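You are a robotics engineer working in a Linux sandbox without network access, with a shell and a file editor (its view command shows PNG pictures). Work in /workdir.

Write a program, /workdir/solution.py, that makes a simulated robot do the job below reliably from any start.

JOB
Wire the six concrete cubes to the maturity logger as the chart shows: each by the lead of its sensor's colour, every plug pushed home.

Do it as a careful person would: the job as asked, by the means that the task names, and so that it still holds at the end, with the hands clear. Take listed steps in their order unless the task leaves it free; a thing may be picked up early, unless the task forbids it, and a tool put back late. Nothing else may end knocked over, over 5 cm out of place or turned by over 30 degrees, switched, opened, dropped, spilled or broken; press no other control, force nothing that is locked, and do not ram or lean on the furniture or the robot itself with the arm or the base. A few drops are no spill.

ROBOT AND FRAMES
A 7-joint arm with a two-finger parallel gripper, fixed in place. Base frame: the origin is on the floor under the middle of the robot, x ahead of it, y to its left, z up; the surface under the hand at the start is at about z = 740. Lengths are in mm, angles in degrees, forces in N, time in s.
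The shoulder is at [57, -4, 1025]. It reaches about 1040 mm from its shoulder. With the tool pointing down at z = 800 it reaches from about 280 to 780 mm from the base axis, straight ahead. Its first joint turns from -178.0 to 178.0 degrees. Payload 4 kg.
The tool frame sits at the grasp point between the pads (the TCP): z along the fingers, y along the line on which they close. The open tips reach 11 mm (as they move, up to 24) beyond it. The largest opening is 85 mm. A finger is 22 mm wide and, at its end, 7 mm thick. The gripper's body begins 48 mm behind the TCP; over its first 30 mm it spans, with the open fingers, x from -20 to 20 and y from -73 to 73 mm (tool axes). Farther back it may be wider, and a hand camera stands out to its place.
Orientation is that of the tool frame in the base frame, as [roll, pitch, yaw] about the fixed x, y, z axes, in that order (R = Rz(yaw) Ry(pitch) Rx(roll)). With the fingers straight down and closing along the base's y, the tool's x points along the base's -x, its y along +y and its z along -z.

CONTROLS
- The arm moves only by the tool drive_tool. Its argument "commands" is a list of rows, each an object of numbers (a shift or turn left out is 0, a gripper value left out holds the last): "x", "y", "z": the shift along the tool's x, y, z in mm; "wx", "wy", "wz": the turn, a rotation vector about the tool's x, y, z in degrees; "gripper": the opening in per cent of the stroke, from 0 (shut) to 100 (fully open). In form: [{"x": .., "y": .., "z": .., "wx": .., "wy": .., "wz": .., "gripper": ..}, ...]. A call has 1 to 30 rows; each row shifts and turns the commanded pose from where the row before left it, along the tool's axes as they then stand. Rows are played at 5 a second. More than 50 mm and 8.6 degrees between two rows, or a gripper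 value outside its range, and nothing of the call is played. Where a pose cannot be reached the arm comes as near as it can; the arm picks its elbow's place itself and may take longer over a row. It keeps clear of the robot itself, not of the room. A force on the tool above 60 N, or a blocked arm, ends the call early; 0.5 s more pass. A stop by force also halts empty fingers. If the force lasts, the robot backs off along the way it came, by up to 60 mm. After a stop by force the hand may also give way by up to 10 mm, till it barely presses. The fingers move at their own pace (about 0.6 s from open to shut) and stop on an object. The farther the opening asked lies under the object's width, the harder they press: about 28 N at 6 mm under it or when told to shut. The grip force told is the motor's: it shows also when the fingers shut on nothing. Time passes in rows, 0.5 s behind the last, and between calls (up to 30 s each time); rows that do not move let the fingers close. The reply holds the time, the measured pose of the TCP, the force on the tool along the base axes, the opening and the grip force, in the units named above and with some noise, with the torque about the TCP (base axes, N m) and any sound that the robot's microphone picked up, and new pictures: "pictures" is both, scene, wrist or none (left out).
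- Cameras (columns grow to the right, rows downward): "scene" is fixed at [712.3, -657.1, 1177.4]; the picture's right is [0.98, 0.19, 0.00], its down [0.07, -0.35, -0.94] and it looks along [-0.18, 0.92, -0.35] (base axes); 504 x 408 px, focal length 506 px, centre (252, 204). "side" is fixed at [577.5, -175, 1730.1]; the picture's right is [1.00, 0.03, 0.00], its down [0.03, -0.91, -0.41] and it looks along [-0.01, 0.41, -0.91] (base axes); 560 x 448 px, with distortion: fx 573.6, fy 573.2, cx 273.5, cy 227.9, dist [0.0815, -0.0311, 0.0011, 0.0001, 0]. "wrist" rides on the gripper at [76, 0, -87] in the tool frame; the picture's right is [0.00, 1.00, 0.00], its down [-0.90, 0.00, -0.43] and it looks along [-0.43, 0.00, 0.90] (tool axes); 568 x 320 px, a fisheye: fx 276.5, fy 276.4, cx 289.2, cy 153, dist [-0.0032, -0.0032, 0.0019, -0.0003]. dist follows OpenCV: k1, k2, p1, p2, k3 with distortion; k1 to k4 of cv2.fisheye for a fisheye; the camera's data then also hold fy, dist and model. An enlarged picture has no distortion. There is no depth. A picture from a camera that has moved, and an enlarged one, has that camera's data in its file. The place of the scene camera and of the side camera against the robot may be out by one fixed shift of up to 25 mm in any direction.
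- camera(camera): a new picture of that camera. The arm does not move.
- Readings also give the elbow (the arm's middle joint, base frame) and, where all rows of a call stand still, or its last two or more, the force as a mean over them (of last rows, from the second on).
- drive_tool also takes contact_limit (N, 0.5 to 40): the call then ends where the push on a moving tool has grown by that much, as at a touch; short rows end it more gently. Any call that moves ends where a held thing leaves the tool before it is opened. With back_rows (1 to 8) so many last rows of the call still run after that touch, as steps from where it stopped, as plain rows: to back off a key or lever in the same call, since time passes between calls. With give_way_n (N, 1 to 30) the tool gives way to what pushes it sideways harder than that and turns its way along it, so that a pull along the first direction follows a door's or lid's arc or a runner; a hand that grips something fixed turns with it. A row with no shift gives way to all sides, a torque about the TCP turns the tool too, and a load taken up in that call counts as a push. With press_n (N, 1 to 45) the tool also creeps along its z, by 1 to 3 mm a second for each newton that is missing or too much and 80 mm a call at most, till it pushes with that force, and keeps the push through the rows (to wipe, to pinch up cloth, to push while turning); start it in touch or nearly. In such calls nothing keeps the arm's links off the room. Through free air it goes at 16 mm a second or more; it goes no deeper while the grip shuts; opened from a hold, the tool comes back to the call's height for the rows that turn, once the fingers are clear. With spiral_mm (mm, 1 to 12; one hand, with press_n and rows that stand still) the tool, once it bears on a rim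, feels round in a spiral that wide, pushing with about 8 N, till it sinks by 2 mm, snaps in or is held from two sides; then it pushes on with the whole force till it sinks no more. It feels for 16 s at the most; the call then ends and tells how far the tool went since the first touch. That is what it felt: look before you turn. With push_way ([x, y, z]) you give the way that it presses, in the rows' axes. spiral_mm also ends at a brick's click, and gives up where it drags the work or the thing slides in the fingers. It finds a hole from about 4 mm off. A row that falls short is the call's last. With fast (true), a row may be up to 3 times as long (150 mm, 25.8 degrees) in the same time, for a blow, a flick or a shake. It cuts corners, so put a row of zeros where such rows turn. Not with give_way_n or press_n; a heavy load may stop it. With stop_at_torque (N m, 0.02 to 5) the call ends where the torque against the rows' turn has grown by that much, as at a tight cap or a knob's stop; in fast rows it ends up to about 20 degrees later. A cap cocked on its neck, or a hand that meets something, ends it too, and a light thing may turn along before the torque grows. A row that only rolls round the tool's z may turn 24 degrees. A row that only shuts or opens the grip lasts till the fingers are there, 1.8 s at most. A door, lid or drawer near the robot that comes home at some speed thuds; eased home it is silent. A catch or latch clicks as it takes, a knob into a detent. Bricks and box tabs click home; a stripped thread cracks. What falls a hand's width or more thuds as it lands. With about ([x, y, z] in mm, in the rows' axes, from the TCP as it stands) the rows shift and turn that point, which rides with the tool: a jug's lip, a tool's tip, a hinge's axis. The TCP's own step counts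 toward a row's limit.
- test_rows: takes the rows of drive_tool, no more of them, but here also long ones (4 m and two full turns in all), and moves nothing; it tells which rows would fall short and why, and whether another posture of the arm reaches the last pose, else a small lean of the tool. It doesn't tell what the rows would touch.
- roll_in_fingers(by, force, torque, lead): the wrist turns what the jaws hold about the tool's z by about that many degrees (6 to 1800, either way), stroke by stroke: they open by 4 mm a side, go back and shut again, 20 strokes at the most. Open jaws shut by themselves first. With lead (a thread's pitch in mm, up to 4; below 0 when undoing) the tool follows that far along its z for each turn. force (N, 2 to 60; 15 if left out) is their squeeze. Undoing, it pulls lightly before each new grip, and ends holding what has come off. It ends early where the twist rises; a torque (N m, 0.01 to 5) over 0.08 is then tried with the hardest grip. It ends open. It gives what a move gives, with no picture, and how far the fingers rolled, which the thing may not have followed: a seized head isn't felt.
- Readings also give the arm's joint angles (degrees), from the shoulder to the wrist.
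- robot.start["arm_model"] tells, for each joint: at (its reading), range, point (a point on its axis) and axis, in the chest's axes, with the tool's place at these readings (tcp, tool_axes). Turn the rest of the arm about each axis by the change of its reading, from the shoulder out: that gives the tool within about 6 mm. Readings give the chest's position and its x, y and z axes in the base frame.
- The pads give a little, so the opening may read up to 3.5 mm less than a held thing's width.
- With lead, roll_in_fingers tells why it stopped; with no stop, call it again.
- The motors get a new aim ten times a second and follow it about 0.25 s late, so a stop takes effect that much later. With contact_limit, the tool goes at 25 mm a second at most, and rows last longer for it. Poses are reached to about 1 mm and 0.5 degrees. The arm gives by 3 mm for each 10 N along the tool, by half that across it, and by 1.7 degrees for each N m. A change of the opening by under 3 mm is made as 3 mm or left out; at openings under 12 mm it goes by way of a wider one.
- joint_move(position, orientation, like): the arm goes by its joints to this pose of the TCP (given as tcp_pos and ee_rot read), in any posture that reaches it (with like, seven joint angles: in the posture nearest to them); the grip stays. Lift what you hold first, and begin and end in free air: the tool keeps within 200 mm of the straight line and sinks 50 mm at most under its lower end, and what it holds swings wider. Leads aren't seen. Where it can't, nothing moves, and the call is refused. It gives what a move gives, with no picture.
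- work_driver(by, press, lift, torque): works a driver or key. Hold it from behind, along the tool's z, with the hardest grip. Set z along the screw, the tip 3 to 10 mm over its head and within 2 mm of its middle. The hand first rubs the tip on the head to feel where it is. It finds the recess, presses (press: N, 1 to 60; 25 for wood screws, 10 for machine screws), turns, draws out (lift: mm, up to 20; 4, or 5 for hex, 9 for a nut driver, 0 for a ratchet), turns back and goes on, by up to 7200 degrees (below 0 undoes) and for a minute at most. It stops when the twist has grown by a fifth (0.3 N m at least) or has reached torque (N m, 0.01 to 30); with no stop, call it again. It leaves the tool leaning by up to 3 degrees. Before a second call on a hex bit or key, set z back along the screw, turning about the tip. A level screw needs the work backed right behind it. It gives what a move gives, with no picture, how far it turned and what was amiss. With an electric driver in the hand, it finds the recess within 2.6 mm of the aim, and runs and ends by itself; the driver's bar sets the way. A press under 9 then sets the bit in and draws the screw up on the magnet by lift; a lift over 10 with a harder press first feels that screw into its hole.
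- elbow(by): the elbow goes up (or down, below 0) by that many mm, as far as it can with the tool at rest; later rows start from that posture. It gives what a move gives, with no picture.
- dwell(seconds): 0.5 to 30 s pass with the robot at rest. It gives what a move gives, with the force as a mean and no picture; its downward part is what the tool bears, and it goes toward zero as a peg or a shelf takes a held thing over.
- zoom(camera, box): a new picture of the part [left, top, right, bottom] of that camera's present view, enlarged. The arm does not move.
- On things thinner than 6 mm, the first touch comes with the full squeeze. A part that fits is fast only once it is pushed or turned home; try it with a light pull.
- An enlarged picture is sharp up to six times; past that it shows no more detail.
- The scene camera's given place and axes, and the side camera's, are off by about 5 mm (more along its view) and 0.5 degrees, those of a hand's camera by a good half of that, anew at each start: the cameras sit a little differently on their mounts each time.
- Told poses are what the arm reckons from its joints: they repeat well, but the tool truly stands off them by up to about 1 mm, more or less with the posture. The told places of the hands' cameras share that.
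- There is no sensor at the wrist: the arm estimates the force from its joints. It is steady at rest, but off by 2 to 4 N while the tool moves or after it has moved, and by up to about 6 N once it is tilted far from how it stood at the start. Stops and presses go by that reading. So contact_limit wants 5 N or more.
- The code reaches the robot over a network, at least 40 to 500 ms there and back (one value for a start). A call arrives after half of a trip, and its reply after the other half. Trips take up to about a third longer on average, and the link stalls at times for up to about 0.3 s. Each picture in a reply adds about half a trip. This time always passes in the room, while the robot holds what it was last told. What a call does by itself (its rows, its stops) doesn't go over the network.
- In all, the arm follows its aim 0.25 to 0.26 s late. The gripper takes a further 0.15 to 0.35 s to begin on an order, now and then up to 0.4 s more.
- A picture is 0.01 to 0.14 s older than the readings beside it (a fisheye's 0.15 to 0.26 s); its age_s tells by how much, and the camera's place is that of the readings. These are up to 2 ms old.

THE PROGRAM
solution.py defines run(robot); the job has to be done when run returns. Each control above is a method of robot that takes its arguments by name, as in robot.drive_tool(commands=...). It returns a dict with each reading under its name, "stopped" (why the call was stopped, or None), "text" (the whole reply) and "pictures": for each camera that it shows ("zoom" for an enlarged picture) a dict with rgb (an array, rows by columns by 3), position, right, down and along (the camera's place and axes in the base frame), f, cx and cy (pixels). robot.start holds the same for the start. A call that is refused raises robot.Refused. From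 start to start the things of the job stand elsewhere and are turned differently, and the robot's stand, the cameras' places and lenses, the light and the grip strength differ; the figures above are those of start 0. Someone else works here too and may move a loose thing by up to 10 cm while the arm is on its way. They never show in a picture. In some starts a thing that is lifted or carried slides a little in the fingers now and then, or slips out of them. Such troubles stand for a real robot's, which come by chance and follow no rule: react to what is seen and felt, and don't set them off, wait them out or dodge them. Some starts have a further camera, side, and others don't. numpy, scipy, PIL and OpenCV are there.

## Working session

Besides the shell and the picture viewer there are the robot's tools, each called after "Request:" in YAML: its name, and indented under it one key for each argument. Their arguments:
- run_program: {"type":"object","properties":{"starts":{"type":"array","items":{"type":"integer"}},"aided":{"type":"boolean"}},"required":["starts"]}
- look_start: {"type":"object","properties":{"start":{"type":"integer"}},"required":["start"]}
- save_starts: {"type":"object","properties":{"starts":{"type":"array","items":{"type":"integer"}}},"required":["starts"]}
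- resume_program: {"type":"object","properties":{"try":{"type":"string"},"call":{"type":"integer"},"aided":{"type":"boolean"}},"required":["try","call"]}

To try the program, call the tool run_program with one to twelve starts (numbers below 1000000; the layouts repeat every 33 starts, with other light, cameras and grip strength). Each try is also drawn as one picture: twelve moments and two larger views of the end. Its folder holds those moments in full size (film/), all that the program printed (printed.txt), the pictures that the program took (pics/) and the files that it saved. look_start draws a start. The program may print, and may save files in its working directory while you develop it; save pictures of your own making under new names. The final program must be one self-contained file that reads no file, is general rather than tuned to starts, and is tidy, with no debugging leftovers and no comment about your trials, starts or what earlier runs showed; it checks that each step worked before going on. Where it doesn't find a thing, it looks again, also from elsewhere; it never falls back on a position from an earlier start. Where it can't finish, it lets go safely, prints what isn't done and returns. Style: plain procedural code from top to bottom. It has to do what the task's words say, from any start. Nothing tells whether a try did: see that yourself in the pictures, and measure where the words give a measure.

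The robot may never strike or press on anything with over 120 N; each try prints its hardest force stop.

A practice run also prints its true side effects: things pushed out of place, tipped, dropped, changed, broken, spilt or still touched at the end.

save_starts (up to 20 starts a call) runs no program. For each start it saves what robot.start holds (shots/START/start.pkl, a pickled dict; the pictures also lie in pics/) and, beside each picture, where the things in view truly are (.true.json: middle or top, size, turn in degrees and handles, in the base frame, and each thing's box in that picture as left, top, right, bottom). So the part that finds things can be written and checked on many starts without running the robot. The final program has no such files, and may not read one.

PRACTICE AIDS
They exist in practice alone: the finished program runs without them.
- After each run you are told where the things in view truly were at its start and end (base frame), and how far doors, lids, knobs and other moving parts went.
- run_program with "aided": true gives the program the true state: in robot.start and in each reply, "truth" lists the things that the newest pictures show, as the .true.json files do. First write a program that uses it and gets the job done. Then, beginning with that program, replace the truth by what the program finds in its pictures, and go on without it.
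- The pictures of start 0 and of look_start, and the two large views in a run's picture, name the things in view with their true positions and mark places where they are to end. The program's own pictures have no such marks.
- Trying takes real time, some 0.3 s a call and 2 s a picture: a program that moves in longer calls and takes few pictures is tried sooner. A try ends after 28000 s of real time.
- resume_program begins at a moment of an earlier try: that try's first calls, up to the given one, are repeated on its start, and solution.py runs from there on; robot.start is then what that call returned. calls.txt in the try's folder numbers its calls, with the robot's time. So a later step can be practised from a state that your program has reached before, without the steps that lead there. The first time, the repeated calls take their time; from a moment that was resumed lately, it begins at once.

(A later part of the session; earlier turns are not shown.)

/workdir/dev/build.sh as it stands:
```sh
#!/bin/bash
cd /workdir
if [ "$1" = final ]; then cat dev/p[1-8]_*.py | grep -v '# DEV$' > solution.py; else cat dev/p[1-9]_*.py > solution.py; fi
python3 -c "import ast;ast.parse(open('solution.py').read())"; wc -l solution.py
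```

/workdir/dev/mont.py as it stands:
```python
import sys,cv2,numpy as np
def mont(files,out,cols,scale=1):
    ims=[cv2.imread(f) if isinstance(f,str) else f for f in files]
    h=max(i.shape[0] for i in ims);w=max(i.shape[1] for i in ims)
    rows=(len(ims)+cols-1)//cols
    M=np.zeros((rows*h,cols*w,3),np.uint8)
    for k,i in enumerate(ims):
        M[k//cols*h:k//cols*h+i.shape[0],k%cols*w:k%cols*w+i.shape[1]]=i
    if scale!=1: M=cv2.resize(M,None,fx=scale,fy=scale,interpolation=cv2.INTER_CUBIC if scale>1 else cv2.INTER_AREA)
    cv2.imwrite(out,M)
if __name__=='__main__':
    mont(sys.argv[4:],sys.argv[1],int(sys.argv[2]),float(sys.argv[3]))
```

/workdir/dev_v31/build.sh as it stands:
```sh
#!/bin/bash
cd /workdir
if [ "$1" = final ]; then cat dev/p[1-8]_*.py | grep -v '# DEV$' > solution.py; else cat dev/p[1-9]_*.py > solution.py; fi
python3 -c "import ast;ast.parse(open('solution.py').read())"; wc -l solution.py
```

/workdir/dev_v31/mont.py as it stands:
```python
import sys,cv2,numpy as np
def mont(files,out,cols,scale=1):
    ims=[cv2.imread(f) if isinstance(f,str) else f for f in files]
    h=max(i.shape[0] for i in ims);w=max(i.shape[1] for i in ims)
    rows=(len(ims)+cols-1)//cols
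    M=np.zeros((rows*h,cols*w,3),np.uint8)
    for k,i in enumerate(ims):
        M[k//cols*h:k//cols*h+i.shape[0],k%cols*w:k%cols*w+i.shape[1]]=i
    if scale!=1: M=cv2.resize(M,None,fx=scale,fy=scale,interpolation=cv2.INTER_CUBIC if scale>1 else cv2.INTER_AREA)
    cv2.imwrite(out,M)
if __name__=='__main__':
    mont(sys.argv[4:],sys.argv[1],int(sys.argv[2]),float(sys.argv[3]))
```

```bash
cd /workdir; cp old/final1.py solution.py; for d in runs/033_*; do echo $d; grep -h "slid\|cube " $d/log.txt | cut -c1-170; done; cd dev; python3 - <<'E'
import glob
from mont import mont
fs=[]
for r in (235,238,247): fs+=sorted(glob.glob('/workdir/runs/033_start%d/pics/*scene.png'%r),key=lambda f:int(f.split('/')[-1].split('_')[0]))[-4:]
mont(fs,'a.png',4,0.85)
E
```

```text
runs/033_start232
382 #29  slide blue 0.00 -90.00 -45.00 19.10 8.82
406 #30  slid None 37.60 [-2.6, -2.6, -1.8, -359.6, 0.1, -0.2] [-0.5, -3.0, 0.6]
425 #31  cube again 0.88 [44.0, 46.0, 0.0]
452 #33  cube again 0.91 [0.0, 0.0, 0.0]
452 #33 cube blue off [-42.0, -48.8, 0.0] turn 12.00
452 #33  slide blue 0.00 -90.00 -45.00 20.00 8.82
484 #34  slid None 37.60 [0.6, 1.1, -0.5, -359.9, 0.1, 0.0] [1.4, 1.5, 1.6]
502 #35  cube again 0.86 [-47.0, -46.0, 0.0]
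512 #36 cube blue off [0.8, -1.8, 0.0] turn -2.00
512 #36  slide red 0.00 -90.00 -45.00 14.63 8.82
547 #37  slid None 37.30 [-0.2, -3.2, -1.1, -360.4, 0.2, 0.6] [-3.3, 1.9, -0.4]
569 #38  cube again 0.97 [44.0, 44.0, 0.0]
572 #39  cube again 0.97 [0.0, -1.0, 0.0]
572 #39 cube red off [-43.8, -45.0, 0.0] turn 4.00
572 #39  slide red 0.00 -90.00 -45.00 13.10 8.82
604 #40  slid None 37.30 [2.8, 1.5, 0.3, -361.2, -0.4, 0.1] [3.7, 0.9, -0.5]
626 #41  cube again 0.96 [-40.0, -41.0, 0.0]
626 #41 cube red off [-3.0, -3.8, 0.0] turn 8.00
runs/033_start235
437 #29  slide blue 0.00 -90.00 -45.00 20.00 8.82
462 #30  slid None 37.20 [-4.6, -1.5, -1.6, -360.6, 0.3, -0.2] [-2.7, 1.2, 2.0]
484 #31  cube again 0.87 [64.0, -1.0, 0.0]
516 #33  cube again 0.92 [1.0, 0.0, 0.0]
516 #33 cube blue off [-61.4, 2.6, 0.0] turn -6.00
516 #33  slide blue 0.00 -90.00 -45.00 20.00 8.82
554 #34  slid None 38.10 [4.3, 3.9, 0.1, 0.6, -0.5, -0.2] [1.6, -3.0, 1.6]
576 #35  cube again 0.91 [-55.0, 5.0, 0.0]
592 #36 cube blue off [-6.4, -6.2, 0.0] turn -4.00
592 #36  slide red 8.00 -50.00 -35.00 7.74 4.16
622 #37  slid None 38.10 [-2.9, 1.2, -2.2, -359.7, 0.2, -0.2] [-1.9, 1.0, 2.5]
645 #38  cube again 0.97 [63.0, 1.0, 0.0]
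649 #39  cube again 0.97 [0.0, -1.0, 0.0]
649 #39 cube red off [-65.0, -1.0, 0.0] turn 10.00
649 #39  slide red 6.00 -60.00 -35.00 7.74 4.90
675 #40  slid None 37.50 [2.9, 0.0, 0.4, -360.0, 0.2, 0.2] [-1.4, -1.3, 1.7]
686 #41  cube again 0.96 [-60.0, 1.0, 0.0]
686 #41 cube red off [-4.8, -2.2, 0.0] turn 4.00
runs/033_start238
334 #27  slide white 12.00 -30.00 -45.00 7.46 5.35
374 #28  slid None 37.20 [-2.5, 0.4, -0.3, -360.3, -0.1, -0.4] [0.6, 2.1, 1.3]
390 #29  cube again 0.57 [67.0, -2.0, 0.0]
406 #31  cube again 0.92 [0.0, 0.0, 0.0]
406 #31 cube white off [-67.8, 2.4, 0.0] turn -10.00
406 #31  slide white 14.00 -20.00 -45.00 7.64 7.51
436 #32  slid None 37.20 [1.3, 0.1, 0.6, -359.8, 0.4, -0.4] [4.0, 3.1, -2.3]
450 #33  cube again 0.56 [-64.0, -1.0, 0.0]
458 #34 cube white off [-1.8, -0.0, 0.0] turn 0.00
458 #34  slide purple 0.00 -90.00 -45.00 20.00 8.82
484 #35  slid None 37.20 [-4.6, -1.4, -1.3, -0.8, -0.0, -0.3] [-2.3, 2.2, 0.9]
505 #36  cube again 0.95 [61.0, 0.0, 0.0]
508 #37  cube again 0.96 [0.0, 0.0, 0.0]
508 #37 cube purple off [-60.0, -1.4, 0.0] turn 18.00
508 #37  slide purple 1.70 -90.00 -35.00 6.15 8.76
536 #38  slid None 37.70 [4.7, 1.7, -0.0, -359.4, -0.5, 0.0] [2.8, 4.0, 0.8]
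554 #39  cube again 0.95 [-54.0, 4.0, 0.0]
554 #39 cube purple off [-6.4, -2.8, 0.0] turn 6.00
runs/033_start246
350 #27  slide blue 0.00 -90.00 -45.00 20.00 8.00
374 #28  slid None 37.20 [-4.3, -0.6, -1.9, -360.3, 0.7, -0.1] [0.4, 0.6, -0.6]
393 #29  cube again 0.84 [61.0, -2.0, 0.0]
423 #31  cube again 0.91 [0.0, -3.0, 0.0]
423 #31 cube blue off [-57.8, -1.4, 0.0] turn -2.00
423 #31  slide blue 0.00 -90.00 -45.00 20.00 8.82
457 #32  slid None 38.00 [7.6, 2.8, -0.4, 0.6, -0.2, -0.1] [-1.9, -0.8, 0.8]
478 #33  cube again 0.90 [-48.0, 1.0, 0.0]
492 #34 cube blue off [-8.8, -3.2, 0.0] turn -2.00
492 #34  slide purple 10.00 -140.00 -45.00 17.58 4.32
515 #35  slid None 37.60 [-11.1, -3.8, -2.7, -0.4, 0.7, 0.1] [0.1, 6.9, 2.4]
542 #36  cube again 0.95 [51.0, 0.0, 0.0]
546 #37  cube again 0.96 [0.0, 1.0, 0.0]
546 #37 cube purple off [-49.6, 3.0, 0.0] turn -10.00
546 #37  slide purple 8.00 -130.00 -45.00 19.50 4.32
578 #38  slid None 37.20 [5.5, 1.4, -1.2, 0.9, -0.1, 0.1] [1.3, 3.5, 0.3]
601 #39  cube again 0.96 [-45.0, -1.0, 0.0]
601 #39 cube purple off [-5.0, 4.2, 0.0] turn -8.00
runs/033_start247
335 #27  slide white 5.19 -70.00 -35.00 6.40 6.24
375 #28  slid None 37.50 [-0.1, -2.7, -1.4, -360.1, 0.6, 0.0] [-6.7, -0.9, -1.6]
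395 #29  cube again 0.89 [48.0, 47.0, 0.0]
425 #31  cube again 0.94 [0.0, 1.0, 0.0]
425 #31 cube white off [-46.8, -46.2, 0.0] turn 6.00
425 #31  slide white 4.00 -70.00 -35.00 9.83 6.81
456 #32  slid None 37.50 [0.2, 2.3, 0.3, -359.8, 0.1, -0.1] [2.7, 0.9, -0.8]
472 #33  cube again 0.90 [-45.0, -38.0, 0.0]
481 #34 cube white off [-0.8, -5.6, 0.0] turn 4.00
481 #34  slide yellow 0.00 -90.00 -45.00 20.00 8.82
511 #35  slid None 38.10 [-1.5, -6.1, -1.6, -360.6, 0.6, -0.3] [0.2, 0.2, -0.4]
532 #36  cube again 0.98 [46.0, 42.0, 0.0]
536 #37  cube again 0.98 [0.0, 0.0, 0.0]
536 #37 cube yellow off [-47.8, -40.2, 0.0] turn -8.00
536 #37  slide yellow 0.00 -90.00 -45.00 20.00 8.82
567 #38  slid None 37.20 [3.4, 5.3, 0.1, -359.6, -0.5, -0.1] [-3.0, 1.8, -3.0]
589 #39  cube again 0.98 [-43.0, -36.0, 0.0]
589 #39 cube yellow off [-4.0, -4.8, 0.0] turn -2.00
runs/033_start70
449 #29  slide blue 0.00 -90.00 -45.00 20.00 8.82
475 #30  slid None 37.20 [-4.8, -2.1, -1.8, -0.5, 0.8, 0.0] [-3.5, 1.9, -0.5]
497 #31  cube again 0.84 [63.0, -2.0, 0.0]
530 #33  cube again 0.92 [0.0, 0.0, 0.0]
530 #33 cube blue off [-61.2, -2.8, 0.0] turn 16.00
530 #33  slide blue 0.00 -90.00 -45.00 20.00 8.82
569 #34  slid None 37.20 [4.6, 1.9, 0.6, -359.8, -0.6, -0.0] [1.2, 1.5, 0.5]
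592 #35  cube again 0.91 [-49.0, 6.0, 0.0]
608 #36 cube blue off [-9.6, -6.2, 0.0] turn 12.00
608 #36  slide white 2.00 -80.00 -35.00 9.28 8.76
637 #37  slid None 37.20 [-2.1, -0.8, -1.4, -360.0, 0.4, 0.2] [-1.2, 3.1, 0.7]
664 #38  cube again 0.98 [65.0, -2.0, 0.0]
668 #39  cube again 0.99 [0.0, 0.0, 0.0]
668 #39 cube white off [-65.6, 5.0, 0.0] turn -14.00
668 #39  slide white 4.00 -70.00 -35.00 7.39 6.81
695 #40  slid None 37.20 [2.5, -0.7, 0.7, -359.5, -0.3, 0.2] [1.7, 0.8, 1.2]
712 #41  cube again 0.98 [-59.0, 1.0, 0.0]
712 #41 cube white off [-6.2, 1.8, 0.0] turn 0.00
```

View /workdir/dev/a.png

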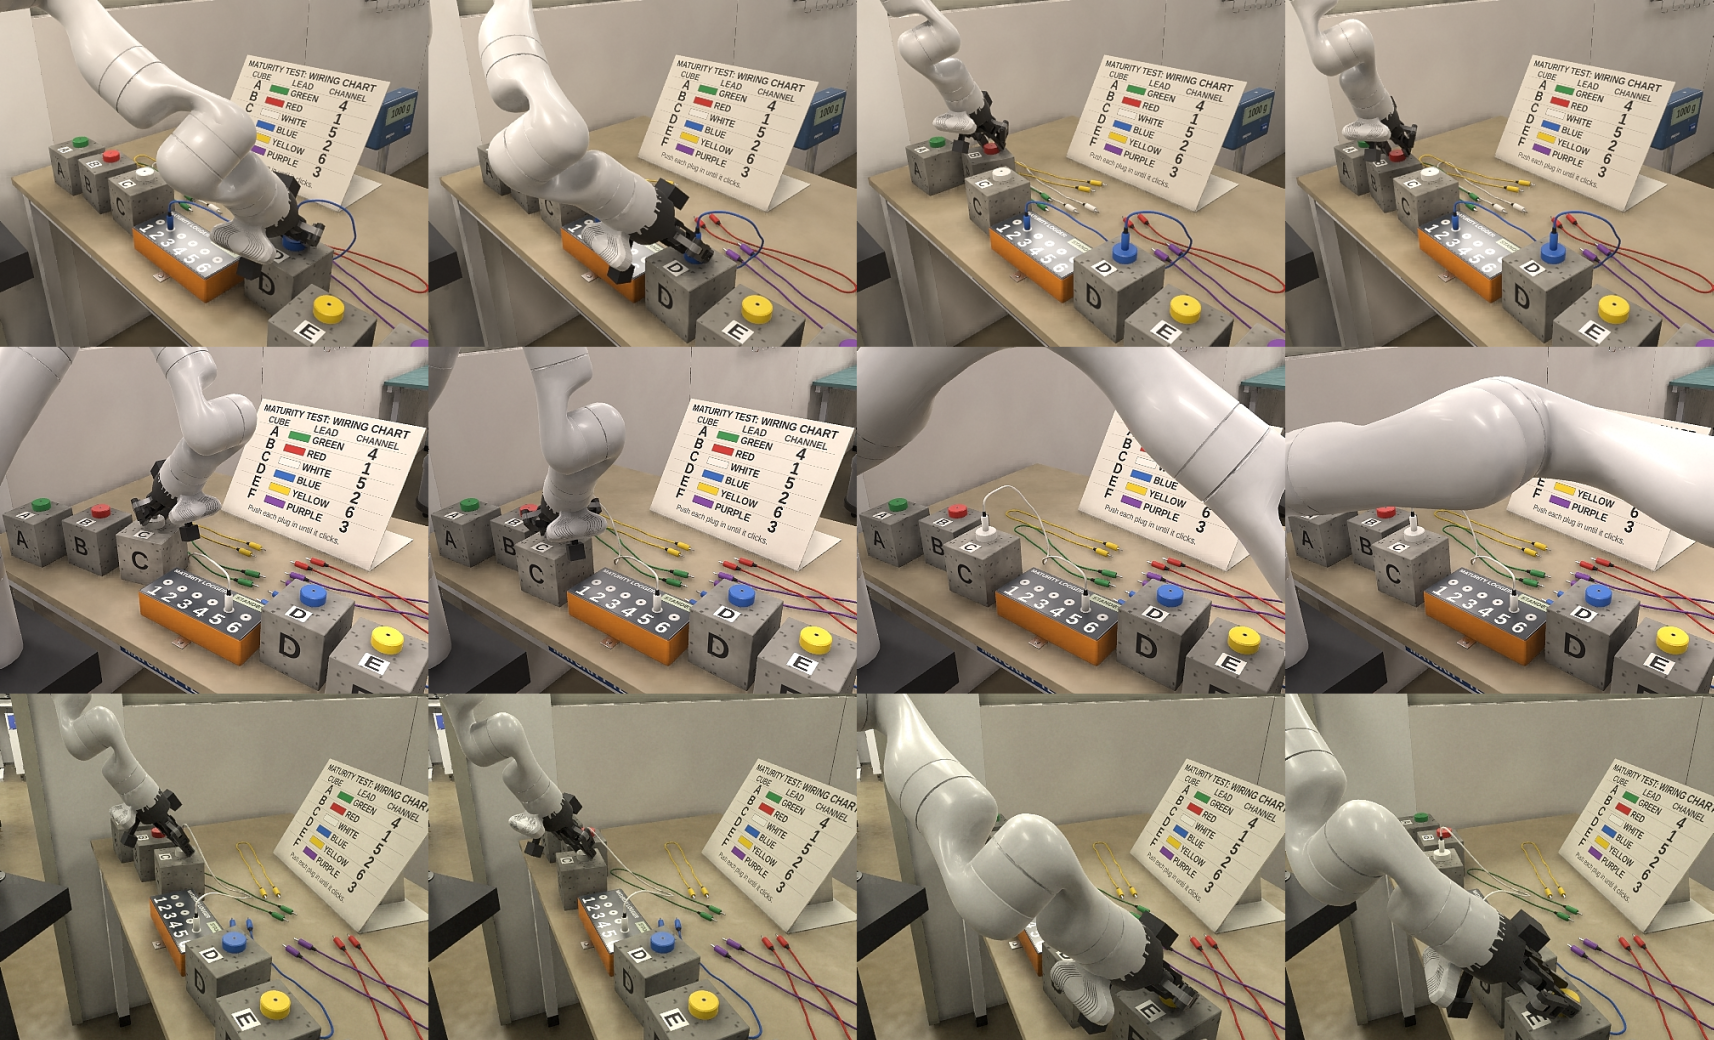

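```bash
cd /workdir; bash dev/build.sh; grep -c "^def run" solution.py; cp solution.py old/v34.py
```

```text
1945 solution.py
1
```

Request:
run_program:
  starts: [268,301,287,250,251,253,255,258,259,260,261,263]

```text
start 268: the program ran to its end; ended at 3323 s after 1654 calls; force stops 0; side effects: none; picture: runs/034_start268/film.png
truly, at the start (base frame, mm): green probe lead middle [520.0, -24.0, 743.0]; green probe plug middle [492.0, -212.0, 746.0], turned -3.0 degrees; green probe plug middle [525.0, -183.0, 746.0], turned -6.0 degrees; red probe lead middle [604.0, -563.0, 742.0]; red probe plug middle [583.0, -386.0, 746.0], turned -20.0 degrees; red probe plug middle [616.0, -398.0, 746.0], turned -20.0 degrees; white probe lead middle [559.0, -104.0, 744.0]; white probe plug middle [533.0, -262.0, 746.0], turned -3.0 degrees; white probe plug middle [567.0, -294.0, 746.0], turned -1.0 degrees; blue probe lead middle [449.0, -571.0, 742.0]; blue probe plug middle [461.0, -394.0, 746.0], turned 170.0 degrees; blue probe plug middle [495.0, -400.0, 746.0], turned 170.0 degrees; yellow probe lead middle [587.0, -49.0, 745.0]; yellow probe plug middle [620.0, -216.0, 746.0], turned -156.0 degrees; yellow probe plug middle [663.0, -214.0, 746.0], turned -155.0 degrees; purple probe lead middle [521.0, -681.0, 742.0]
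truly, at the end (base frame, mm): green probe lead middle [437.0, -195.0, 825.0]; green probe plug middle [370.0, -387.0, 804.0], turned -168.0 degrees; green probe plug middle [404.0, 68.0, 868.0], turned -102.0 degrees; red probe lead middle [467.0, -140.0, 832.0]; red probe plug middle [403.0, -59.0, 868.0], turned -44.0 degrees; red probe plug middle [370.0, -287.0, 804.0], turned 9.0 degrees; white probe lead middle [372.0, -349.0, 839.0]; white probe plug middle [370.0, -419.0, 804.0], turned -97.0 degrees; white probe plug middle [405.0, -191.0, 868.0], turned 174.0 degrees; blue probe lead middle [456.0, -472.0, 808.0]; blue probe plug middle [370.0, -321.0, 804.0], turned 17.0 degrees; blue probe plug middle [382.0, -553.0, 868.0], turned -7.0 degrees; yellow probe lead middle [433.0, -478.0, 837.0]; yellow probe plug middle [371.0, -663.0, 868.0], turned 139.0 degrees; yellow probe plug middle [370.0, -453.0, 804.0], turned -170.0 degrees; purple probe lead middle [403.0, -579.0, 845.0]
plugged 12 t 3322.8

start 301: the program ran to its end; ended at 1720 s after 929 calls; force stops 0; side effects: none; picture: runs/034_start301/film.png
truly, at the start (base frame, mm): green probe lead middle [520.0, -24.0, 743.0]; green probe plug middle [492.0, -212.0, 746.0], turned -3.0 degrees; green probe plug middle [525.0, -183.0, 746.0], turned -6.0 degrees; red probe lead middle [604.0, -563.0, 742.0]; red probe plug middle [583.0, -386.0, 746.0], turned -20.0 degrees; red probe plug middle [616.0, -398.0, 746.0], turned -20.0 degrees; white probe lead middle [559.0, -104.0, 744.0]; white probe plug middle [533.0, -262.0, 746.0], turned -3.0 degrees; white probe plug middle [567.0, -294.0, 746.0], turned -1.0 degrees; blue probe lead middle [449.0, -571.0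, 742.0]; blue probe plug middle [461.0, -395.0, 746.0], turned 170.0 degrees; blue probe plug middle [495.0, -400.0, 746.0], turned 170.0 degrees; yellow probe lead middle [587.0, -49.0, 745.0]; yellow probe plug middle [620.0, -216.0, 746.0], turned -156.0 degrees; yellow probe plug middle [663.0, -214.0, 746.0], turned -155.0 degrees; purple probe lead middle [521.0, -681.0, 742.0]
truly, at the end (base frame, mm): green probe lead middle [420.0, -153.0, 855.0]; green probe plug middle [370.0, -386.0, 804.0], turned 117.0 degrees; green probe plug middle [394.0, 70.0, 868.0], turned 45.0 degrees; red probe lead middle [468.0, -145.0, 835.0]; red probe plug middle [403.0, -58.0, 868.0], turned -39.0 degrees; red probe plug middle [370.0, -288.0, 804.0], turned 4.0 degrees; white probe lead middle [423.0, -225.0, 832.0]; white probe plug middle [370.0, -420.0, 804.0], turned 144.0 degrees; white probe plug middle [405.0, -190.0, 868.0], turned -148.0 degrees; blue probe lead middle [436.0, -494.0, 811.0]; blue probe plug middle [370.0, -321.0, 804.0], turned 16.0 degrees; blue probe plug middle [382.0, -553.0, 868.0], turned -3.0 degrees; yellow probe lead middle [444.0, -531.0, 808.0]; yellow probe plug middle [354.0, -683.0, 868.0], turned 27.0 degrees; yellow probe plug middle [370.0, -453.0, 804.0], turned 147.0 degrees; purple probe lead middle [404.0, -604.0, 833.0]
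plugged 12 t 1719.6

start 287: the program ran to its end; ended at 2309 s after 1278 calls; force stops 0; side effects: none; picture: runs/034_start287/film.png
truly, at the start (base frame, mm): green probe lead middle [540.0, 454.0, 744.0]; green probe plug middle [604.0, 294.0, 746.0], turned -154.0 degrees; green probe plug middle [637.0, 310.0, 746.0], turned 26.0 degrees; red probe lead middle [808.0, 26.0, 744.0]; red probe plug middle [741.0, 179.0, 746.0], turned -165.0 degrees; red probe plug middle [769.0, 206.0, 746.0], turned -157.0 degrees; white probe lead middle [430.0, 341.0, 742.0]; white probe plug middle [545.0, 207.0, 746.0], turned -134.0 degrees; white probe plug middle [569.0, 232.0, 746.0], turned 46.0 degrees; blue probe lead middle [745.0, -44.0, 743.0]; blue probe plug middle [599.0, 59.0, 746.0], turned 48.0 degrees; blue probe plug middle [625.0, 82.0, 746.0], turned 48.0 degrees; yellow probe lead middle [360.0, 496.0, 742.0]; yellow probe plug middle [521.0, 425.0, 746.0], turned 72.0 degrees; yellow probe plug middle [532.0, 458.0, 746.0], turned 72.0 degrees; purple probe lead middle [797.0, 31.0, 744.0]
truly, at the end (base frame, mm): green probe lead middle [334.0, 326.0, 834.0]; green probe plug middle [142.0, 464.0, 868.0], turned 85.0 degrees; green probe plug middle [464.0, 130.0, 804.0], turned -115.0 degrees; red probe lead middle [380.0, 231.0, 869.0]; red probe plug middle [394.0, 200.0, 804.0], turned 93.0 degrees; red probe plug middle [213.0, 347.0, 868.0], turned -39.0 degrees; white probe lead middle [400.0, 259.0, 812.0]; white probe plug middle [487.0, 107.0, 804.0], turned -116.0 degrees; white probe plug middle [331.0, 273.0, 868.0], turned -156.0 degrees; blue probe lead middle [501.0, 134.0, 843.0]; blue probe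 plug middle [417.0, 177.0, 804.0], turned 93.0 degrees; blue probe plug middle [571.0, -8.0, 868.0], turned 48.0 degrees; yellow probe lead middle [632.0, 51.0, 832.0]; yellow probe plug middle [685.0, -83.0, 868.0], turned -97.0 degrees; yellow probe plug middle [511.0, 83.0, 804.0], turned -129.0 degrees; purple probe lead middle [587.0, 29.0, 881.0]
plugged 12 t 2308.9

start 250: the program ran to its end; ended at 1870 s after 984 calls; force stops 0; side effects: none; picture: runs/034_start250/film.png
truly, at the start (base frame, mm): green probe lead middle [156.0, 555.0, 743.0]; green probe plug middle [330.0, 574.0, 746.0], turned -80.0 degrees; green probe plug middle [326.0, 608.0, 746.0], turned -76.0 degrees; red probe lead middle [481.0, 600.0, 742.0]; red probe plug middle [338.0, 496.0, 746.0], turned 122.0 degrees; red probe plug middle [320.0, 526.0, 746.0], turned -61.0 degrees; white probe lead middle [73.0, 542.0, 743.0]; white probe plug middle [231.0, 455.0, 746.0], turned -111.0 degrees; white probe plug middle [238.0, 493.0, 746.0], turned 71.0 degrees; blue probe lead middle [604.0, 537.0, 742.0]; blue probe plug middle [441.0, 462.0, 746.0], turned -66.0 degrees; blue probe plug middle [435.0, 497.0, 746.0], turned -70.0 degrees; yellow probe lead middle [56.0, 636.0, 742.0]; yellow probe plug middle [232.0, 619.0, 746.0], turned 90.0 degrees; yellow probe plug middle [232.0, 654.0, 746.0], turned 90.0 degrees; purple probe lead middle [615.0, 601.0, 743.0]
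truly, at the end (base frame, mm): green probe lead middle [135.0, 392.0, 886.0]; green probe plug middle [-120.0, 375.0, 868.0], turned 178.0 degrees; green probe plug middle [336.0, 370.0, 804.0], turned -69.0 degrees; red probe lead middle [185.0, 430.0, 830.0]; red probe plug middle [238.0, 370.0, 804.0], turned 128.0 degrees; red probe plug middle [8.0, 385.0, 868.0], turned 29.0 degrees; white probe lead middle [234.0, 413.0, 863.0]; white probe plug middle [369.0, 370.0, 804.0], turned -105.0 degrees; white probe plug middle [144.0, 385.0, 868.0], turned -126.0 degrees; blue probe lead middle [399.0, 462.0, 816.0]; blue probe plug middle [271.0, 370.0, 804.0], turned 124.0 degrees; blue probe plug middle [508.0, 384.0, 868.0], turned 134.0 degrees; yellow probe lead middle [400.0, 408.0, 886.0]; yellow probe plug middle [636.0, 413.0, 868.0], turned -95.0 degrees; yellow probe plug middle [402.0, 370.0, 804.0], turned -58.0 degrees; purple probe lead middle [526.0, 433.0, 848.0]
plugged 12 t 1869.4

start 251: the program ran to its end; ended at 1895 s after 1050 calls; force stops 0; side effects: none; picture: runs/034_start251/film.png
truly, at the start (base frame, mm): green probe lead middle [470.0, 389.0, 742.0]; green probe plug middle [581.0, 252.0, 746.0], turned -135.0 degrees; green probe plug middle [606.0, 277.0, 746.0], turned 45.0 degrees; red probe lead middle [837.0, -19.0, 745.0]; red probe plug middle [789.0, 149.0, 746.0], turned 16.0 degrees; red probe plug middle [825.0, 155.0, 746.0], turned -178.0 degrees; white probe lead middle [448.0, 294.0, 742.0]; white probe plug middle [564.0, 159.0, 746.0], turned -113.0 degrees; white probe plug middle [578.0, 192.0, 746.0], turned 67.0 degrees; blue probe lead middle [805.0, -79.0, 743.0]; blue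 probe plug middle [670.0, 53.0, 746.0], turned -135.0 degrees; blue probe plug middle [710.0, 53.0, 746.0], turned 39.0 degrees; yellow probe lead middle [619.0, 378.0, 742.0]; yellow probe plug middle [707.0, 225.0, 746.0], turned 36.0 degrees; yellow probe plug middle [736.0, 245.0, 746.0], turned 36.0 degrees; purple probe lead middle [894.0, -21.0, 743.0]
truly, at the end (base frame, mm): green probe lead middle [396.0, 267.0, 845.0]; green probe plug middle [535.0, 59.0, 804.0], turned -116.0 degrees; green probe plug middle [197.0, 362.0, 868.0], turned -51.0 degrees; red probe lead middle [491.0, 218.0, 823.0]; red probe plug middle [320.0, 305.0, 868.0], turned 167.0 degrees; red probe plug middle [465.0, 129.0, 804.0], turned -148.0 degrees; white probe lead middle [524.0, 188.0, 811.0]; white probe plug middle [558.0, 36.0, 804.0], turned -107.0 degrees; white probe plug middle [422.0, 233.0, 868.0], turned 165.0 degrees; blue probe lead middle [597.0, 65.0, 821.0]; blue probe plug middle [488.0, 106.0, 804.0], turned 66.0 degrees; blue probe plug middle [637.0, -78.0, 868.0], turned 44.0 degrees; yellow probe lead middle [717.0, 15.0, 818.0]; yellow probe plug middle [770.0, -133.0, 868.0], turned 133.0 degrees; yellow probe plug middle [582.0, 13.0, 804.0], turned -131.0 degrees; purple probe lead middle [697.0, -103.0, 858.0]
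plugged 12 t 1894.6

start 253: the program ran to its end; ended at 1925 s after 1058 calls; force stops 0; side effects: none; picture: runs/034_start253/film.png
truly, at the start (base frame, mm): green probe lead middle [530.0, -110.0, 742.0]; green probe plug middle [509.0, -286.0, 746.0], turned -156.0 degrees; green probe plug middle [542.0, -272.0, 746.0], turned 24.0 degrees; red probe lead middle [671.0, -436.0, 742.0]; red probe plug middle [620.0, -272.0, 746.0], turned 22.0 degrees; red probe plug middle [651.0, -260.0, 746.0], turned 22.0 degrees; white probe lead middle [477.0, -38.0, 742.0]; white probe plug middle [459.0, -215.0, 746.0], turned -166.0 degrees; white probe plug middle [494.0, -207.0, 746.0], turned 14.0 degrees; blue probe lead middle [470.0, -555.0, 742.0]; blue probe plug middle [467.0, -378.0, 746.0], turned 175.0 degrees; blue probe plug middle [502.0, -381.0, 746.0], turned 175.0 degrees; yellow probe lead middle [727.0, 59.0, 742.0]; yellow probe plug middle [611.0, -74.0, 746.0], turned -35.0 degrees; yellow probe plug middle [639.0, -94.0, 746.0], turned -35.0 degrees; purple probe lead middle [610.0, -573.0, 742.0]
truly, at the end (base frame, mm): green probe lead middle [418.0, -59.0, 835.0]; green probe plug middle [370.0, -286.0, 804.0], turned 172.0 degrees; green probe plug middle [390.0, 179.0, 868.0], turned 133.0 degrees; red probe lead middle [448.0, -72.0, 812.0]; red probe plug middle [364.0, 54.0, 868.0], turned 62.0 degrees; red probe plug middle [370.0, -188.0, 804.0], turned 41.0 degrees; white probe lead middle [429.0, -134.0, 829.0]; white probe plug middle [370.0, -319.0, 804.0], turned 162.0 degrees; white probe plug middle [361.0, -82.0, 868.0], turned 116.0 degrees; blue probe lead middle [446.0, -318.0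, 801.0]; blue probe plug middle [370.0, -221.0, 804.0], turned 36.0 degrees; blue probe plug middle [401.0, -454.0, 868.0], turned 5.0 degrees; yellow probe lead middle [448.0, -491.0, 815.0]; yellow probe plug middle [368.0, -588.0, 868.0], turned 48.0 degrees; yellow probe plug middle [370.0, -353.0, 804.0], turned -167.0 degrees; purple probe lead middle [407.0, -504.0, 845.0]
plugged 12 t 1925.1

start 255: the program ran to its end; ended at 2208 s after 1119 calls; force stops 0; side effects: none; picture: runs/034_start255/film.png
truly, at the start (base frame, mm): green probe lead middle [462.0, -74.0, 785.0]; green probe plug middle [518.0, -223.0, 746.0], turned -153.0 degrees; green probe plug middle [550.0, -206.0, 746.0], turned 27.0 degrees; red probe lead middle [698.0, -551.0, 742.0]; red probe plug middle [625.0, -390.0, 746.0], turned 19.0 degrees; red probe plug middle [658.0, -379.0, 746.0], turned 19.0 degrees; white probe lead middle [474.0, 64.0, 747.0]; white probe plug middle [469.0, -111.0, 746.0], turned 12.0 degrees; white probe plug middle [503.0, -104.0, 746.0], turned 12.0 degrees; blue probe lead middle [488.0, -492.0, 742.0]; blue probe plug middle [472.0, -316.0, 746.0], turned 179.0 degrees; blue probe plug middle [507.0, -317.0, 746.0], turned 179.0 degrees; yellow probe lead middle [530.0, 77.0, 742.0]; yellow probe plug middle [601.0, -85.0, 746.0], turned 29.0 degrees; yellow probe plug middle [631.0, -68.0, 746.0], turned 29.0 degrees; purple probe lead middle [714.0, -406.0, 742.0]
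truly, at the end (base frame, mm): green probe lead middle [408.0, 19.0, 849.0]; green probe plug middle [370.0, -237.0, 804.0], turned 163.0 degrees; green probe plug middle [390.0, 225.0, 868.0], turned 133.0 degrees; red probe lead middle [434.0, -29.0, 820.0]; red probe plug middle [354.0, 100.0, 868.0], turned -21.0 degrees; red probe plug middle [370.0, -138.0, 804.0], turned -146.0 degrees; white probe lead middle [423.0, -124.0, 825.0]; white probe plug middle [396.0, -24.0, 868.0], turned 107.0 degrees; white probe plug middle [370.0, -269.0, 804.0], turned -153.0 degrees; blue probe lead middle [431.0, -362.0, 829.0]; blue probe plug middle [370.0, -171.0, 804.0], turned 46.0 degrees; blue probe plug middle [389.0, -414.0, 868.0], turned 0.0 degrees; yellow probe lead middle [465.0, -436.0, 812.0]; yellow probe plug middle [393.0, -533.0, 868.0], turned 53.0 degrees; yellow probe plug middle [370.0, -303.0, 804.0], turned -170.0 degrees; purple probe lead middle [447.0, -432.0, 828.0]
plugged 12 t 2208.2

start 258: the program ran to its end; ended at 1602 s after 846 calls; force stops 0; side effects: none; picture: runs/034_start258/film.png
truly, at the start (base frame, mm): green probe lead middle [531.0, -158.0, 742.0]; green probe plug middle [479.0, -323.0, 746.0], turned -156.0 degrees; green probe plug middle [512.0, -309.0, 746.0], turned 24.0 degrees; red probe lead middle [624.0, -583.0, 742.0]; red probe plug middle [606.0, -407.0, 746.0], turned 0.0 degrees; red probe plug middle [641.0, -407.0, 746.0], turned 0.0 degrees; white probe lead middle [456.0, -49.0, 742.0]; white probe plug middle [466.0, -225.0, 746.0], turned -171.0 degrees; white probe plug middle [500.0, -220.0, 746.0], turned 9.0 degrees; blue probe lead middle [501.0, -577.0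, 742.0]; blue probe plug middle [466.0, -404.0, 746.0], turned -175.0 degrees; blue probe plug middle [501.0, -401.0, 746.0], turned -175.0 degrees; yellow probe lead middle [636.0, -85.0, 742.0]; yellow probe plug middle [592.0, -244.0, 746.0], turned -31.0 degrees; yellow probe plug middle [622.0, -262.0, 746.0], turned -31.0 degrees; purple probe lead middle [560.0, -593.0, 742.0]
truly, at the end (base frame, mm): green probe lead middle [420.0, -120.0, 826.0]; green probe plug middle [370.0, -336.0, 804.0], turned 168.0 degrees; green probe plug middle [386.0, 117.0, 868.0], turned 171.0 degrees; red probe lead middle [447.0, -149.0, 811.0]; red probe plug middle [382.0, -5.0, 868.0], turned 58.0 degrees; red probe plug middle [370.0, -238.0, 804.0], turned -18.0 degrees; white probe lead middle [421.0, -176.0, 828.0]; white probe plug middle [370.0, -369.0, 804.0], turned 164.0 degrees; white probe plug middle [393.0, -147.0, 868.0], turned -132.0 degrees; blue probe lead middle [395.0, -473.0, 824.0]; blue probe plug middle [370.0, -271.0, 804.0], turned 24.0 degrees; blue probe plug middle [357.0, -506.0, 868.0], turned -4.0 degrees; yellow probe lead middle [428.0, -551.0, 812.0]; yellow probe plug middle [345.0, -640.0, 868.0], turned 39.0 degrees; yellow probe plug middle [370.0, -403.0, 804.0], turned -158.0 degrees; purple probe lead middle [418.0, -536.0, 823.0]
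plugged 12 t 1602.2

start 259: the program ran to its end; ended at 1577 s after 878 calls; force stops 0; side effects: none; picture: runs/034_start259/film.png
truly, at the start (base frame, mm): green probe lead middle [520.0, 506.0, 744.0]; green probe plug middle [572.0, 339.0, 746.0], turned -153.0 degrees; green probe plug middle [605.0, 357.0, 746.0], turned 27.0 degrees; red probe lead middle [897.0, 220.0, 742.0]; red probe plug middle [731.0, 280.0, 746.0], turned 64.0 degrees; red probe plug middle [746.0, 312.0, 746.0], turned 64.0 degrees; white probe lead middle [424.0, 533.0, 742.0]; white probe plug middle [469.0, 361.0, 746.0], turned -162.0 degrees; white probe plug middle [502.0, 376.0, 746.0], turned -162.0 degrees; blue probe lead middle [756.0, 41.0, 742.0]; blue probe plug middle [627.0, 162.0, 746.0], turned -139.0 degrees; blue probe plug middle [653.0, 185.0, 746.0], turned -139.0 degrees; yellow probe lead middle [483.0, 592.0, 742.0]; yellow probe plug middle [567.0, 437.0, 746.0], turned -145.0 degrees; yellow probe plug middle [597.0, 457.0, 746.0], turned 35.0 degrees; purple probe lead middle [744.0, 162.0, 742.0]
truly, at the end (base frame, mm): green probe lead middle [313.0, 398.0, 819.0]; green probe plug middle [464.0, 201.0, 804.0], turned -147.0 degrees; green probe plug middle [126.0, 513.0, 868.0], turned -140.0 degrees; red probe lead middle [341.0, 426.0, 829.0]; red probe plug middle [225.0, 433.0, 868.0], turned 125.0 degrees; red probe plug middle [394.0, 271.0, 804.0], turned 92.0 degrees; white probe lead middle [401.0, 344.0, 823.0]; white probe plug middle [487.0, 177.0, 804.0], turned -132.0 degrees; white probe plug middle [331.0, 338.0, 868.0], turned -94.0 degrees; blue probe lead middle [589.0, 158.0, 815.0];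 blue probe plug middle [418.0, 247.0, 804.0], turned 92.0 degrees; blue probe plug middle [588.0, 88.0, 868.0], turned 40.0 degrees; yellow probe lead middle [669.0, 111.0, 827.0]; yellow probe plug middle [682.0, -15.0, 868.0], turned -128.0 degrees; yellow probe plug middle [511.0, 154.0, 804.0], turned -162.0 degrees; purple probe lead middle [653.0, 85.0, 830.0]
plugged 12 t 1577.4

start 260: the program ran to its end; ended at 1522 s after 815 calls; force stops 0; side effects: none; picture: runs/034_start260/film.png
truly, at the start (base frame, mm): green probe lead middle [601.0, -96.0, 744.0]; green probe plug middle [537.0, -258.0, 746.0], turned -14.0 degrees; green probe plug middle [571.0, -266.0, 746.0], turned -14.0 degrees; red probe lead middle [494.0, -607.0, 744.0]; red probe plug middle [555.0, -442.0, 746.0], turned -26.0 degrees; red probe plug middle [587.0, -456.0, 746.0], turned -24.0 degrees; white probe lead middle [535.0, -52.0, 742.0]; white probe plug middle [439.0, -200.0, 746.0], turned 155.0 degrees; white probe plug middle [472.0, -215.0, 746.0], turned 161.0 degrees; blue probe lead middle [506.0, -541.0, 742.0]; blue probe plug middle [419.0, -387.0, 746.0], turned 24.0 degrees; blue probe plug middle [451.0, -373.0, 746.0], turned 23.0 degrees; yellow probe lead middle [541.0, 14.0, 744.0]; yellow probe plug middle [574.0, -158.0, 746.0], turned 11.0 degrees; yellow probe plug middle [609.0, -152.0, 746.0], turned 9.0 degrees; purple probe lead middle [488.0, -464.0, 745.0]
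truly, at the end (base frame, mm): green probe lead middle [391.0, -71.0, 817.0]; green probe plug middle [331.0, 174.0, 868.0], turned 132.0 degrees; green probe plug middle [320.0, -286.0, 804.0], turned -161.0 degrees; red probe lead middle [412.0, -54.0, 809.0]; red probe plug middle [342.0, 48.0, 868.0], turned 57.0 degrees; red probe plug middle [320.0, -188.0, 804.0], turned 49.0 degrees; white probe lead middle [404.0, -190.0, 817.0]; white probe plug middle [320.0, -320.0, 804.0], turned 157.0 degrees; white probe plug middle [313.0, -91.0, 868.0], turned -158.0 degrees; blue probe lead middle [381.0, -314.0, 827.0]; blue probe plug middle [320.0, -221.0, 804.0], turned -9.0 degrees; blue probe plug middle [337.0, -466.0, 868.0], turned -2.0 degrees; yellow probe lead middle [401.0, -487.0, 831.0]; yellow probe plug middle [307.0, -588.0, 868.0], turned -176.0 degrees; yellow probe plug middle [320.0, -353.0, 804.0], turned -149.0 degrees; purple probe lead middle [366.0, -501.0, 812.0]
plugged 12 t 1521.6

start 261: the program ran to its end; ended at 2485 s after 1216 calls; force stops 0; side effects: none; picture: runs/034_start261/film.png
truly, at the start (base frame, mm): green probe lead middle [454.0, 387.0, 744.0]; green probe plug middle [566.0, 267.0, 746.0], turned -151.0 degrees; green probe plug middle [601.0, 277.0, 746.0], turned -131.0 degrees; red probe lead middle [809.0, 124.0, 743.0]; red probe plug middle [671.0, 238.0, 746.0], turned -152.0 degrees; red probe plug middle [701.0, 255.0, 746.0], turned 29.0 degrees; white probe lead middle [420.0, 368.0, 744.0]; white probe plug middle [504.0, 216.0, 746.0], turned 35.0 degrees; white probe plug middle [536.0, 232.0, 746.0], turned 35.0 degrees; blue probe lead middle [758.0, 65.0,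 743.0]; blue probe plug middle [602.0, 142.0, 746.0], turned -132.0 degrees; blue probe plug middle [618.0, 174.0, 746.0], turned -123.0 degrees; yellow probe lead middle [480.0, 479.0, 742.0]; yellow probe plug middle [606.0, 355.0, 746.0], turned 51.0 degrees; yellow probe plug middle [628.0, 382.0, 746.0], turned 51.0 degrees; purple probe lead middle [814.0, 24.0, 743.0]
truly, at the end (base frame, mm): green probe lead middle [363.0, 263.0, 856.0]; green probe plug middle [535.0, 59.0, 804.0], turned -155.0 degrees; green probe plug middle [191.0, 372.0, 868.0], turned -89.0 degrees; red probe lead middle [411.0, 303.0, 839.0]; red probe plug middle [321.0, 305.0, 868.0], turned 30.0 degrees; red probe plug middle [465.0, 129.0, 804.0], turned 77.0 degrees; white probe lead middle [522.0, 171.0, 817.0]; white probe plug middle [403.0, 209.0, 868.0], turned 148.0 degrees; white probe plug middle [558.0, 36.0, 804.0], turned 87.0 degrees; blue probe lead middle [627.0, 71.0, 819.0]; blue probe plug middle [488.0, 106.0, 804.0], turned 66.0 degrees; blue probe plug middle [677.0, -48.0, 868.0], turned 86.0 degrees; yellow probe lead middle [741.0, -20.0, 830.0]; yellow probe plug middle [756.0, -141.0, 868.0], turned -134.0 degrees; yellow probe plug middle [582.0, 13.0, 804.0], turned -119.0 degrees; purple probe lead middle [715.0, -63.0, 853.0]
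plugged 12 t 2485.3

start 263: the program ran to its end; ended at 1894 s after 954 calls; force stops 0; side effects: none; picture: runs/034_start263/film.png
truly, at the start (base frame, mm): green probe lead middle [642.0, 424.0, 743.0]; green probe plug middle [691.0, 259.0, 746.0], turned -161.0 degrees; green probe plug middle [726.0, 271.0, 746.0], turned 19.0 degrees; red probe lead middle [812.0, 167.0, 742.0]; red probe plug middle [636.0, 184.0, 746.0], turned -104.0 degrees; red probe plug middle [644.0, 218.0, 746.0], turned 76.0 degrees; white probe lead middle [429.0, 408.0, 742.0]; white probe plug middle [543.0, 273.0, 746.0], turned -134.0 degrees; white probe plug middle [568.0, 299.0, 746.0], turned 46.0 degrees; blue probe lead middle [812.0, -2.0, 742.0]; blue probe plug middle [686.0, 123.0, 746.0], turned -141.0 degrees; blue probe plug middle [713.0, 145.0, 746.0], turned -141.0 degrees; yellow probe lead middle [509.0, 469.0, 742.0]; yellow probe plug middle [650.0, 362.0, 746.0], turned 59.0 degrees; yellow probe plug middle [668.0, 392.0, 746.0], turned 58.0 degrees; purple probe lead middle [867.0, 74.0, 743.0]
truly, at the end (base frame, mm): green probe lead middle [465.0, 308.0, 838.0]; green probe plug middle [259.0, 436.0, 868.0], turned 133.0 degrees; green probe plug middle [570.0, 94.0, 804.0], turned -155.0 degrees; red probe lead middle [475.0, 323.0, 823.0]; red probe plug middle [500.0, 164.0, 804.0], turned 75.0 degrees; red probe plug middle [363.0, 353.0, 868.0], turned 39.0 degrees; white probe lead middle [499.0, 239.0, 829.0]; white probe plug middle [594.0, 71.0, 804.0], turned -135.0 degrees; white probe plug middle [413.0, 216.0, 868.0], turned -164.0 degrees; blue probe lead middle [707.0, 54.0, 818.0]; blue probe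 plug middle [524.0, 141.0, 804.0], turned 63.0 degrees; blue probe plug middle [714.0, -14.0, 868.0], turned 44.0 degrees; yellow probe lead middle [776.0, 20.0, 826.0]; yellow probe plug middle [790.0, -108.0, 868.0], turned -137.0 degrees; yellow probe plug middle [617.0, 48.0, 804.0], turned -116.0 degrees; purple probe lead middle [754.0, -3.0, 835.0]
plugged 12 t 1894.2
```

```bash
cd /workdir; ls; ls runs | tail -20; grep -h "caught {'\|moved\|cube \|slid\|FREE" runs/034_*/log.txt | head -60
```

```text
dev
dev_v31
old
pics
runs
shots
solution.py
start0
031_start249
032_start235
033_start232
033_start235
033_start238
033_start246
033_start247
033_start70
034_start250
034_start251
034_start253
034_start255
034_start258
034_start259
034_start260
034_start261
034_start263
034_start268
034_start287
034_start301
364 #29  caught {'white': 24}
797 #54  caught {'blue': 452}
870 #58  caught {'blue': 18}
1869 #119 moved {'y': 1, 'r': 1, 'w': 1, 'b': 1, 'p': 1, 'g': 1}
1467 #95  caught {'red': 23}
1895 #129 moved {'y': 1, 'r': 1, 'b': 0, 'p': 1, 'g': 1, 'w': 1}
836 #57  caught {'white': 23}
921 #61  caught {'blue': 45}
1925 #135 moved {'y': 2, 'r': 2, 'b': 11, 'p': 5, 'g': 3, 'w': 3}
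2208 #142 moved {'y': 0, 'r': 0, 'b': 1, 'p': 0, 'g': 1, 'w': 0}
883 #57  caught {'green': 17}
1602 #112 moved {'y': 1, 'r': 1, 'b': 1, 'p': 1, 'g': 2, 'w': 1}
388 #30  caught {'blue': 20}
1577 #115 moved {'y': 1, 'r': 1, 'b': 1, 'p': 0, 'w': 1, 'g': 2}
1343 #93  caught {'blue': 21}
1522 #110 moved {'y': 1, 'r': 0, 'w': 0, 'b': 1, 'p': 1, 'g': 0}
815 #52 FREE white
1525 #89  caught {'white': 16}
2019 #120  caught {'white': 125}
2266 #135  caught {'white': 29}
2485 #152 moved {'y': 1, 'r': 1, 'b': 1, 'p': 2, 'g': 1, 'w': 1}
1894 #119 moved {'y': 1, 'r': 1, 'b': 1, 'p': 2, 'g': 2, 'w': 1}
688 #46  caught {'blue': 70}
1490 #91  caught {'green': 132}
1857 #120 FREE white
2162 #136 FREE white
2855 #180  caught {'yellow': 44}
3277 #211  cube again 0.94 [17.0, 20.0, 0.0]
3318 #214  cube again 0.94 [0.0, 0.0, 0.0]
3318 #214 cube yellow off [-16.4, -18.6, 0.0] turn -12.00
3323 #214 moved {'y': 25, 'w': 1, 'r': 2, 'b': 1, 'p': 1, 'g': 9}
1747 #124  caught {'white': 144}
1812 #129 FREE red
1856 #133  caught {'white': 88}
2309 #165 moved {'y': 1, 'r': 2, 'p': 1, 'b': 1, 'g': 2, 'w': 1}
930 #62  caught {'yellow': 36}
1301 #85  caught {'yellow': 80}
1720 #121 moved {'y': 1, 'r': 1, 'w': 1, 'b': 1, 'p': 2, 'g': 2}
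```

```bash
cd /workdir; cat dev/build.sh; wc -l dev/p*.py; cat dev/moved.py; cat dev/purple.py
```

```text
#!/bin/bash
cd /workdir
if [ "$1" = final ]; then cat dev/p[1-8]_*.py | grep -v '# DEV$' > solution.py; else cat dev/p[1-9]_*.py > solution.py; fi
python3 -c "import ast;ast.parse(open('solution.py').read())"; wc -l solution.py
   566 dev/p1_core.py
    84 dev/p2_see.py
   100 dev/p3_things.py
    71 dev/p4_chart.py
   125 dev/p5_plugs.py
    87 dev/p6_survey.py
   465 dev/p7_pick.py
   420 dev/p8_plug.py
    27 dev/p9_dev.py
    13 dev/pics.py
    12 dev/purple.py
  1970 total
import sys,glob,json,cv2,numpy as np
sys.path.insert(0,'/workdir'); sys.dont_write_bytecode=True
import solution as s
def pic(f):
    m=json.load(open(f[:-4]+'.json')); m['rgb']=cv2.imread(f)[...,::-1].copy()
    for k in('position','right','down','along'): m[k]=np.array(m[k],float)
    return m
def zooms(run): return sorted(glob.glob(run+'/pics/*zoom.png'),key=lambda f:int(f.split('/')[-1].split('_')[0]))
import sys,glob,cv2,numpy as np
from mont import mont
ims=[]
for run in sorted(glob.glob('/workdir/runs/%s_start*'%sys.argv[1].zfill(3))):
    fs=sorted(glob.glob(run+'/pics/*zoom.png'),key=lambda f:int(f.split('/')[-1].split('_')[0]))[-18:]
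    def share(f):
        i=cv2.imread(f);h,w=i.shape[:2];c=cv2.cvtColor(i[int(.42*h):int(.62*h),int(.44*w):int(.56*w)],cv2.COLOR_BGR2HSV)
        return ((abs(c[...,0].astype(int)-138)<14)&(c[...,1]>60)).mean()
    logger=max(fs[:-3],key=lambda f:share(f)+0.002*fs.index(f))
    for f in (logger,fs[-1]):
        i=cv2.resize(cv2.imread(f),(300,300),interpolation=cv2.INTER_AREA);cv2.putText(i,run.split('start')[1]+' '+f.split('/')[-1][:-9],(5,25),0,0.8,(0,255,255),2);ims.append(i)
mont(ims,'/workdir/dev/b.png',6,0.85)
```

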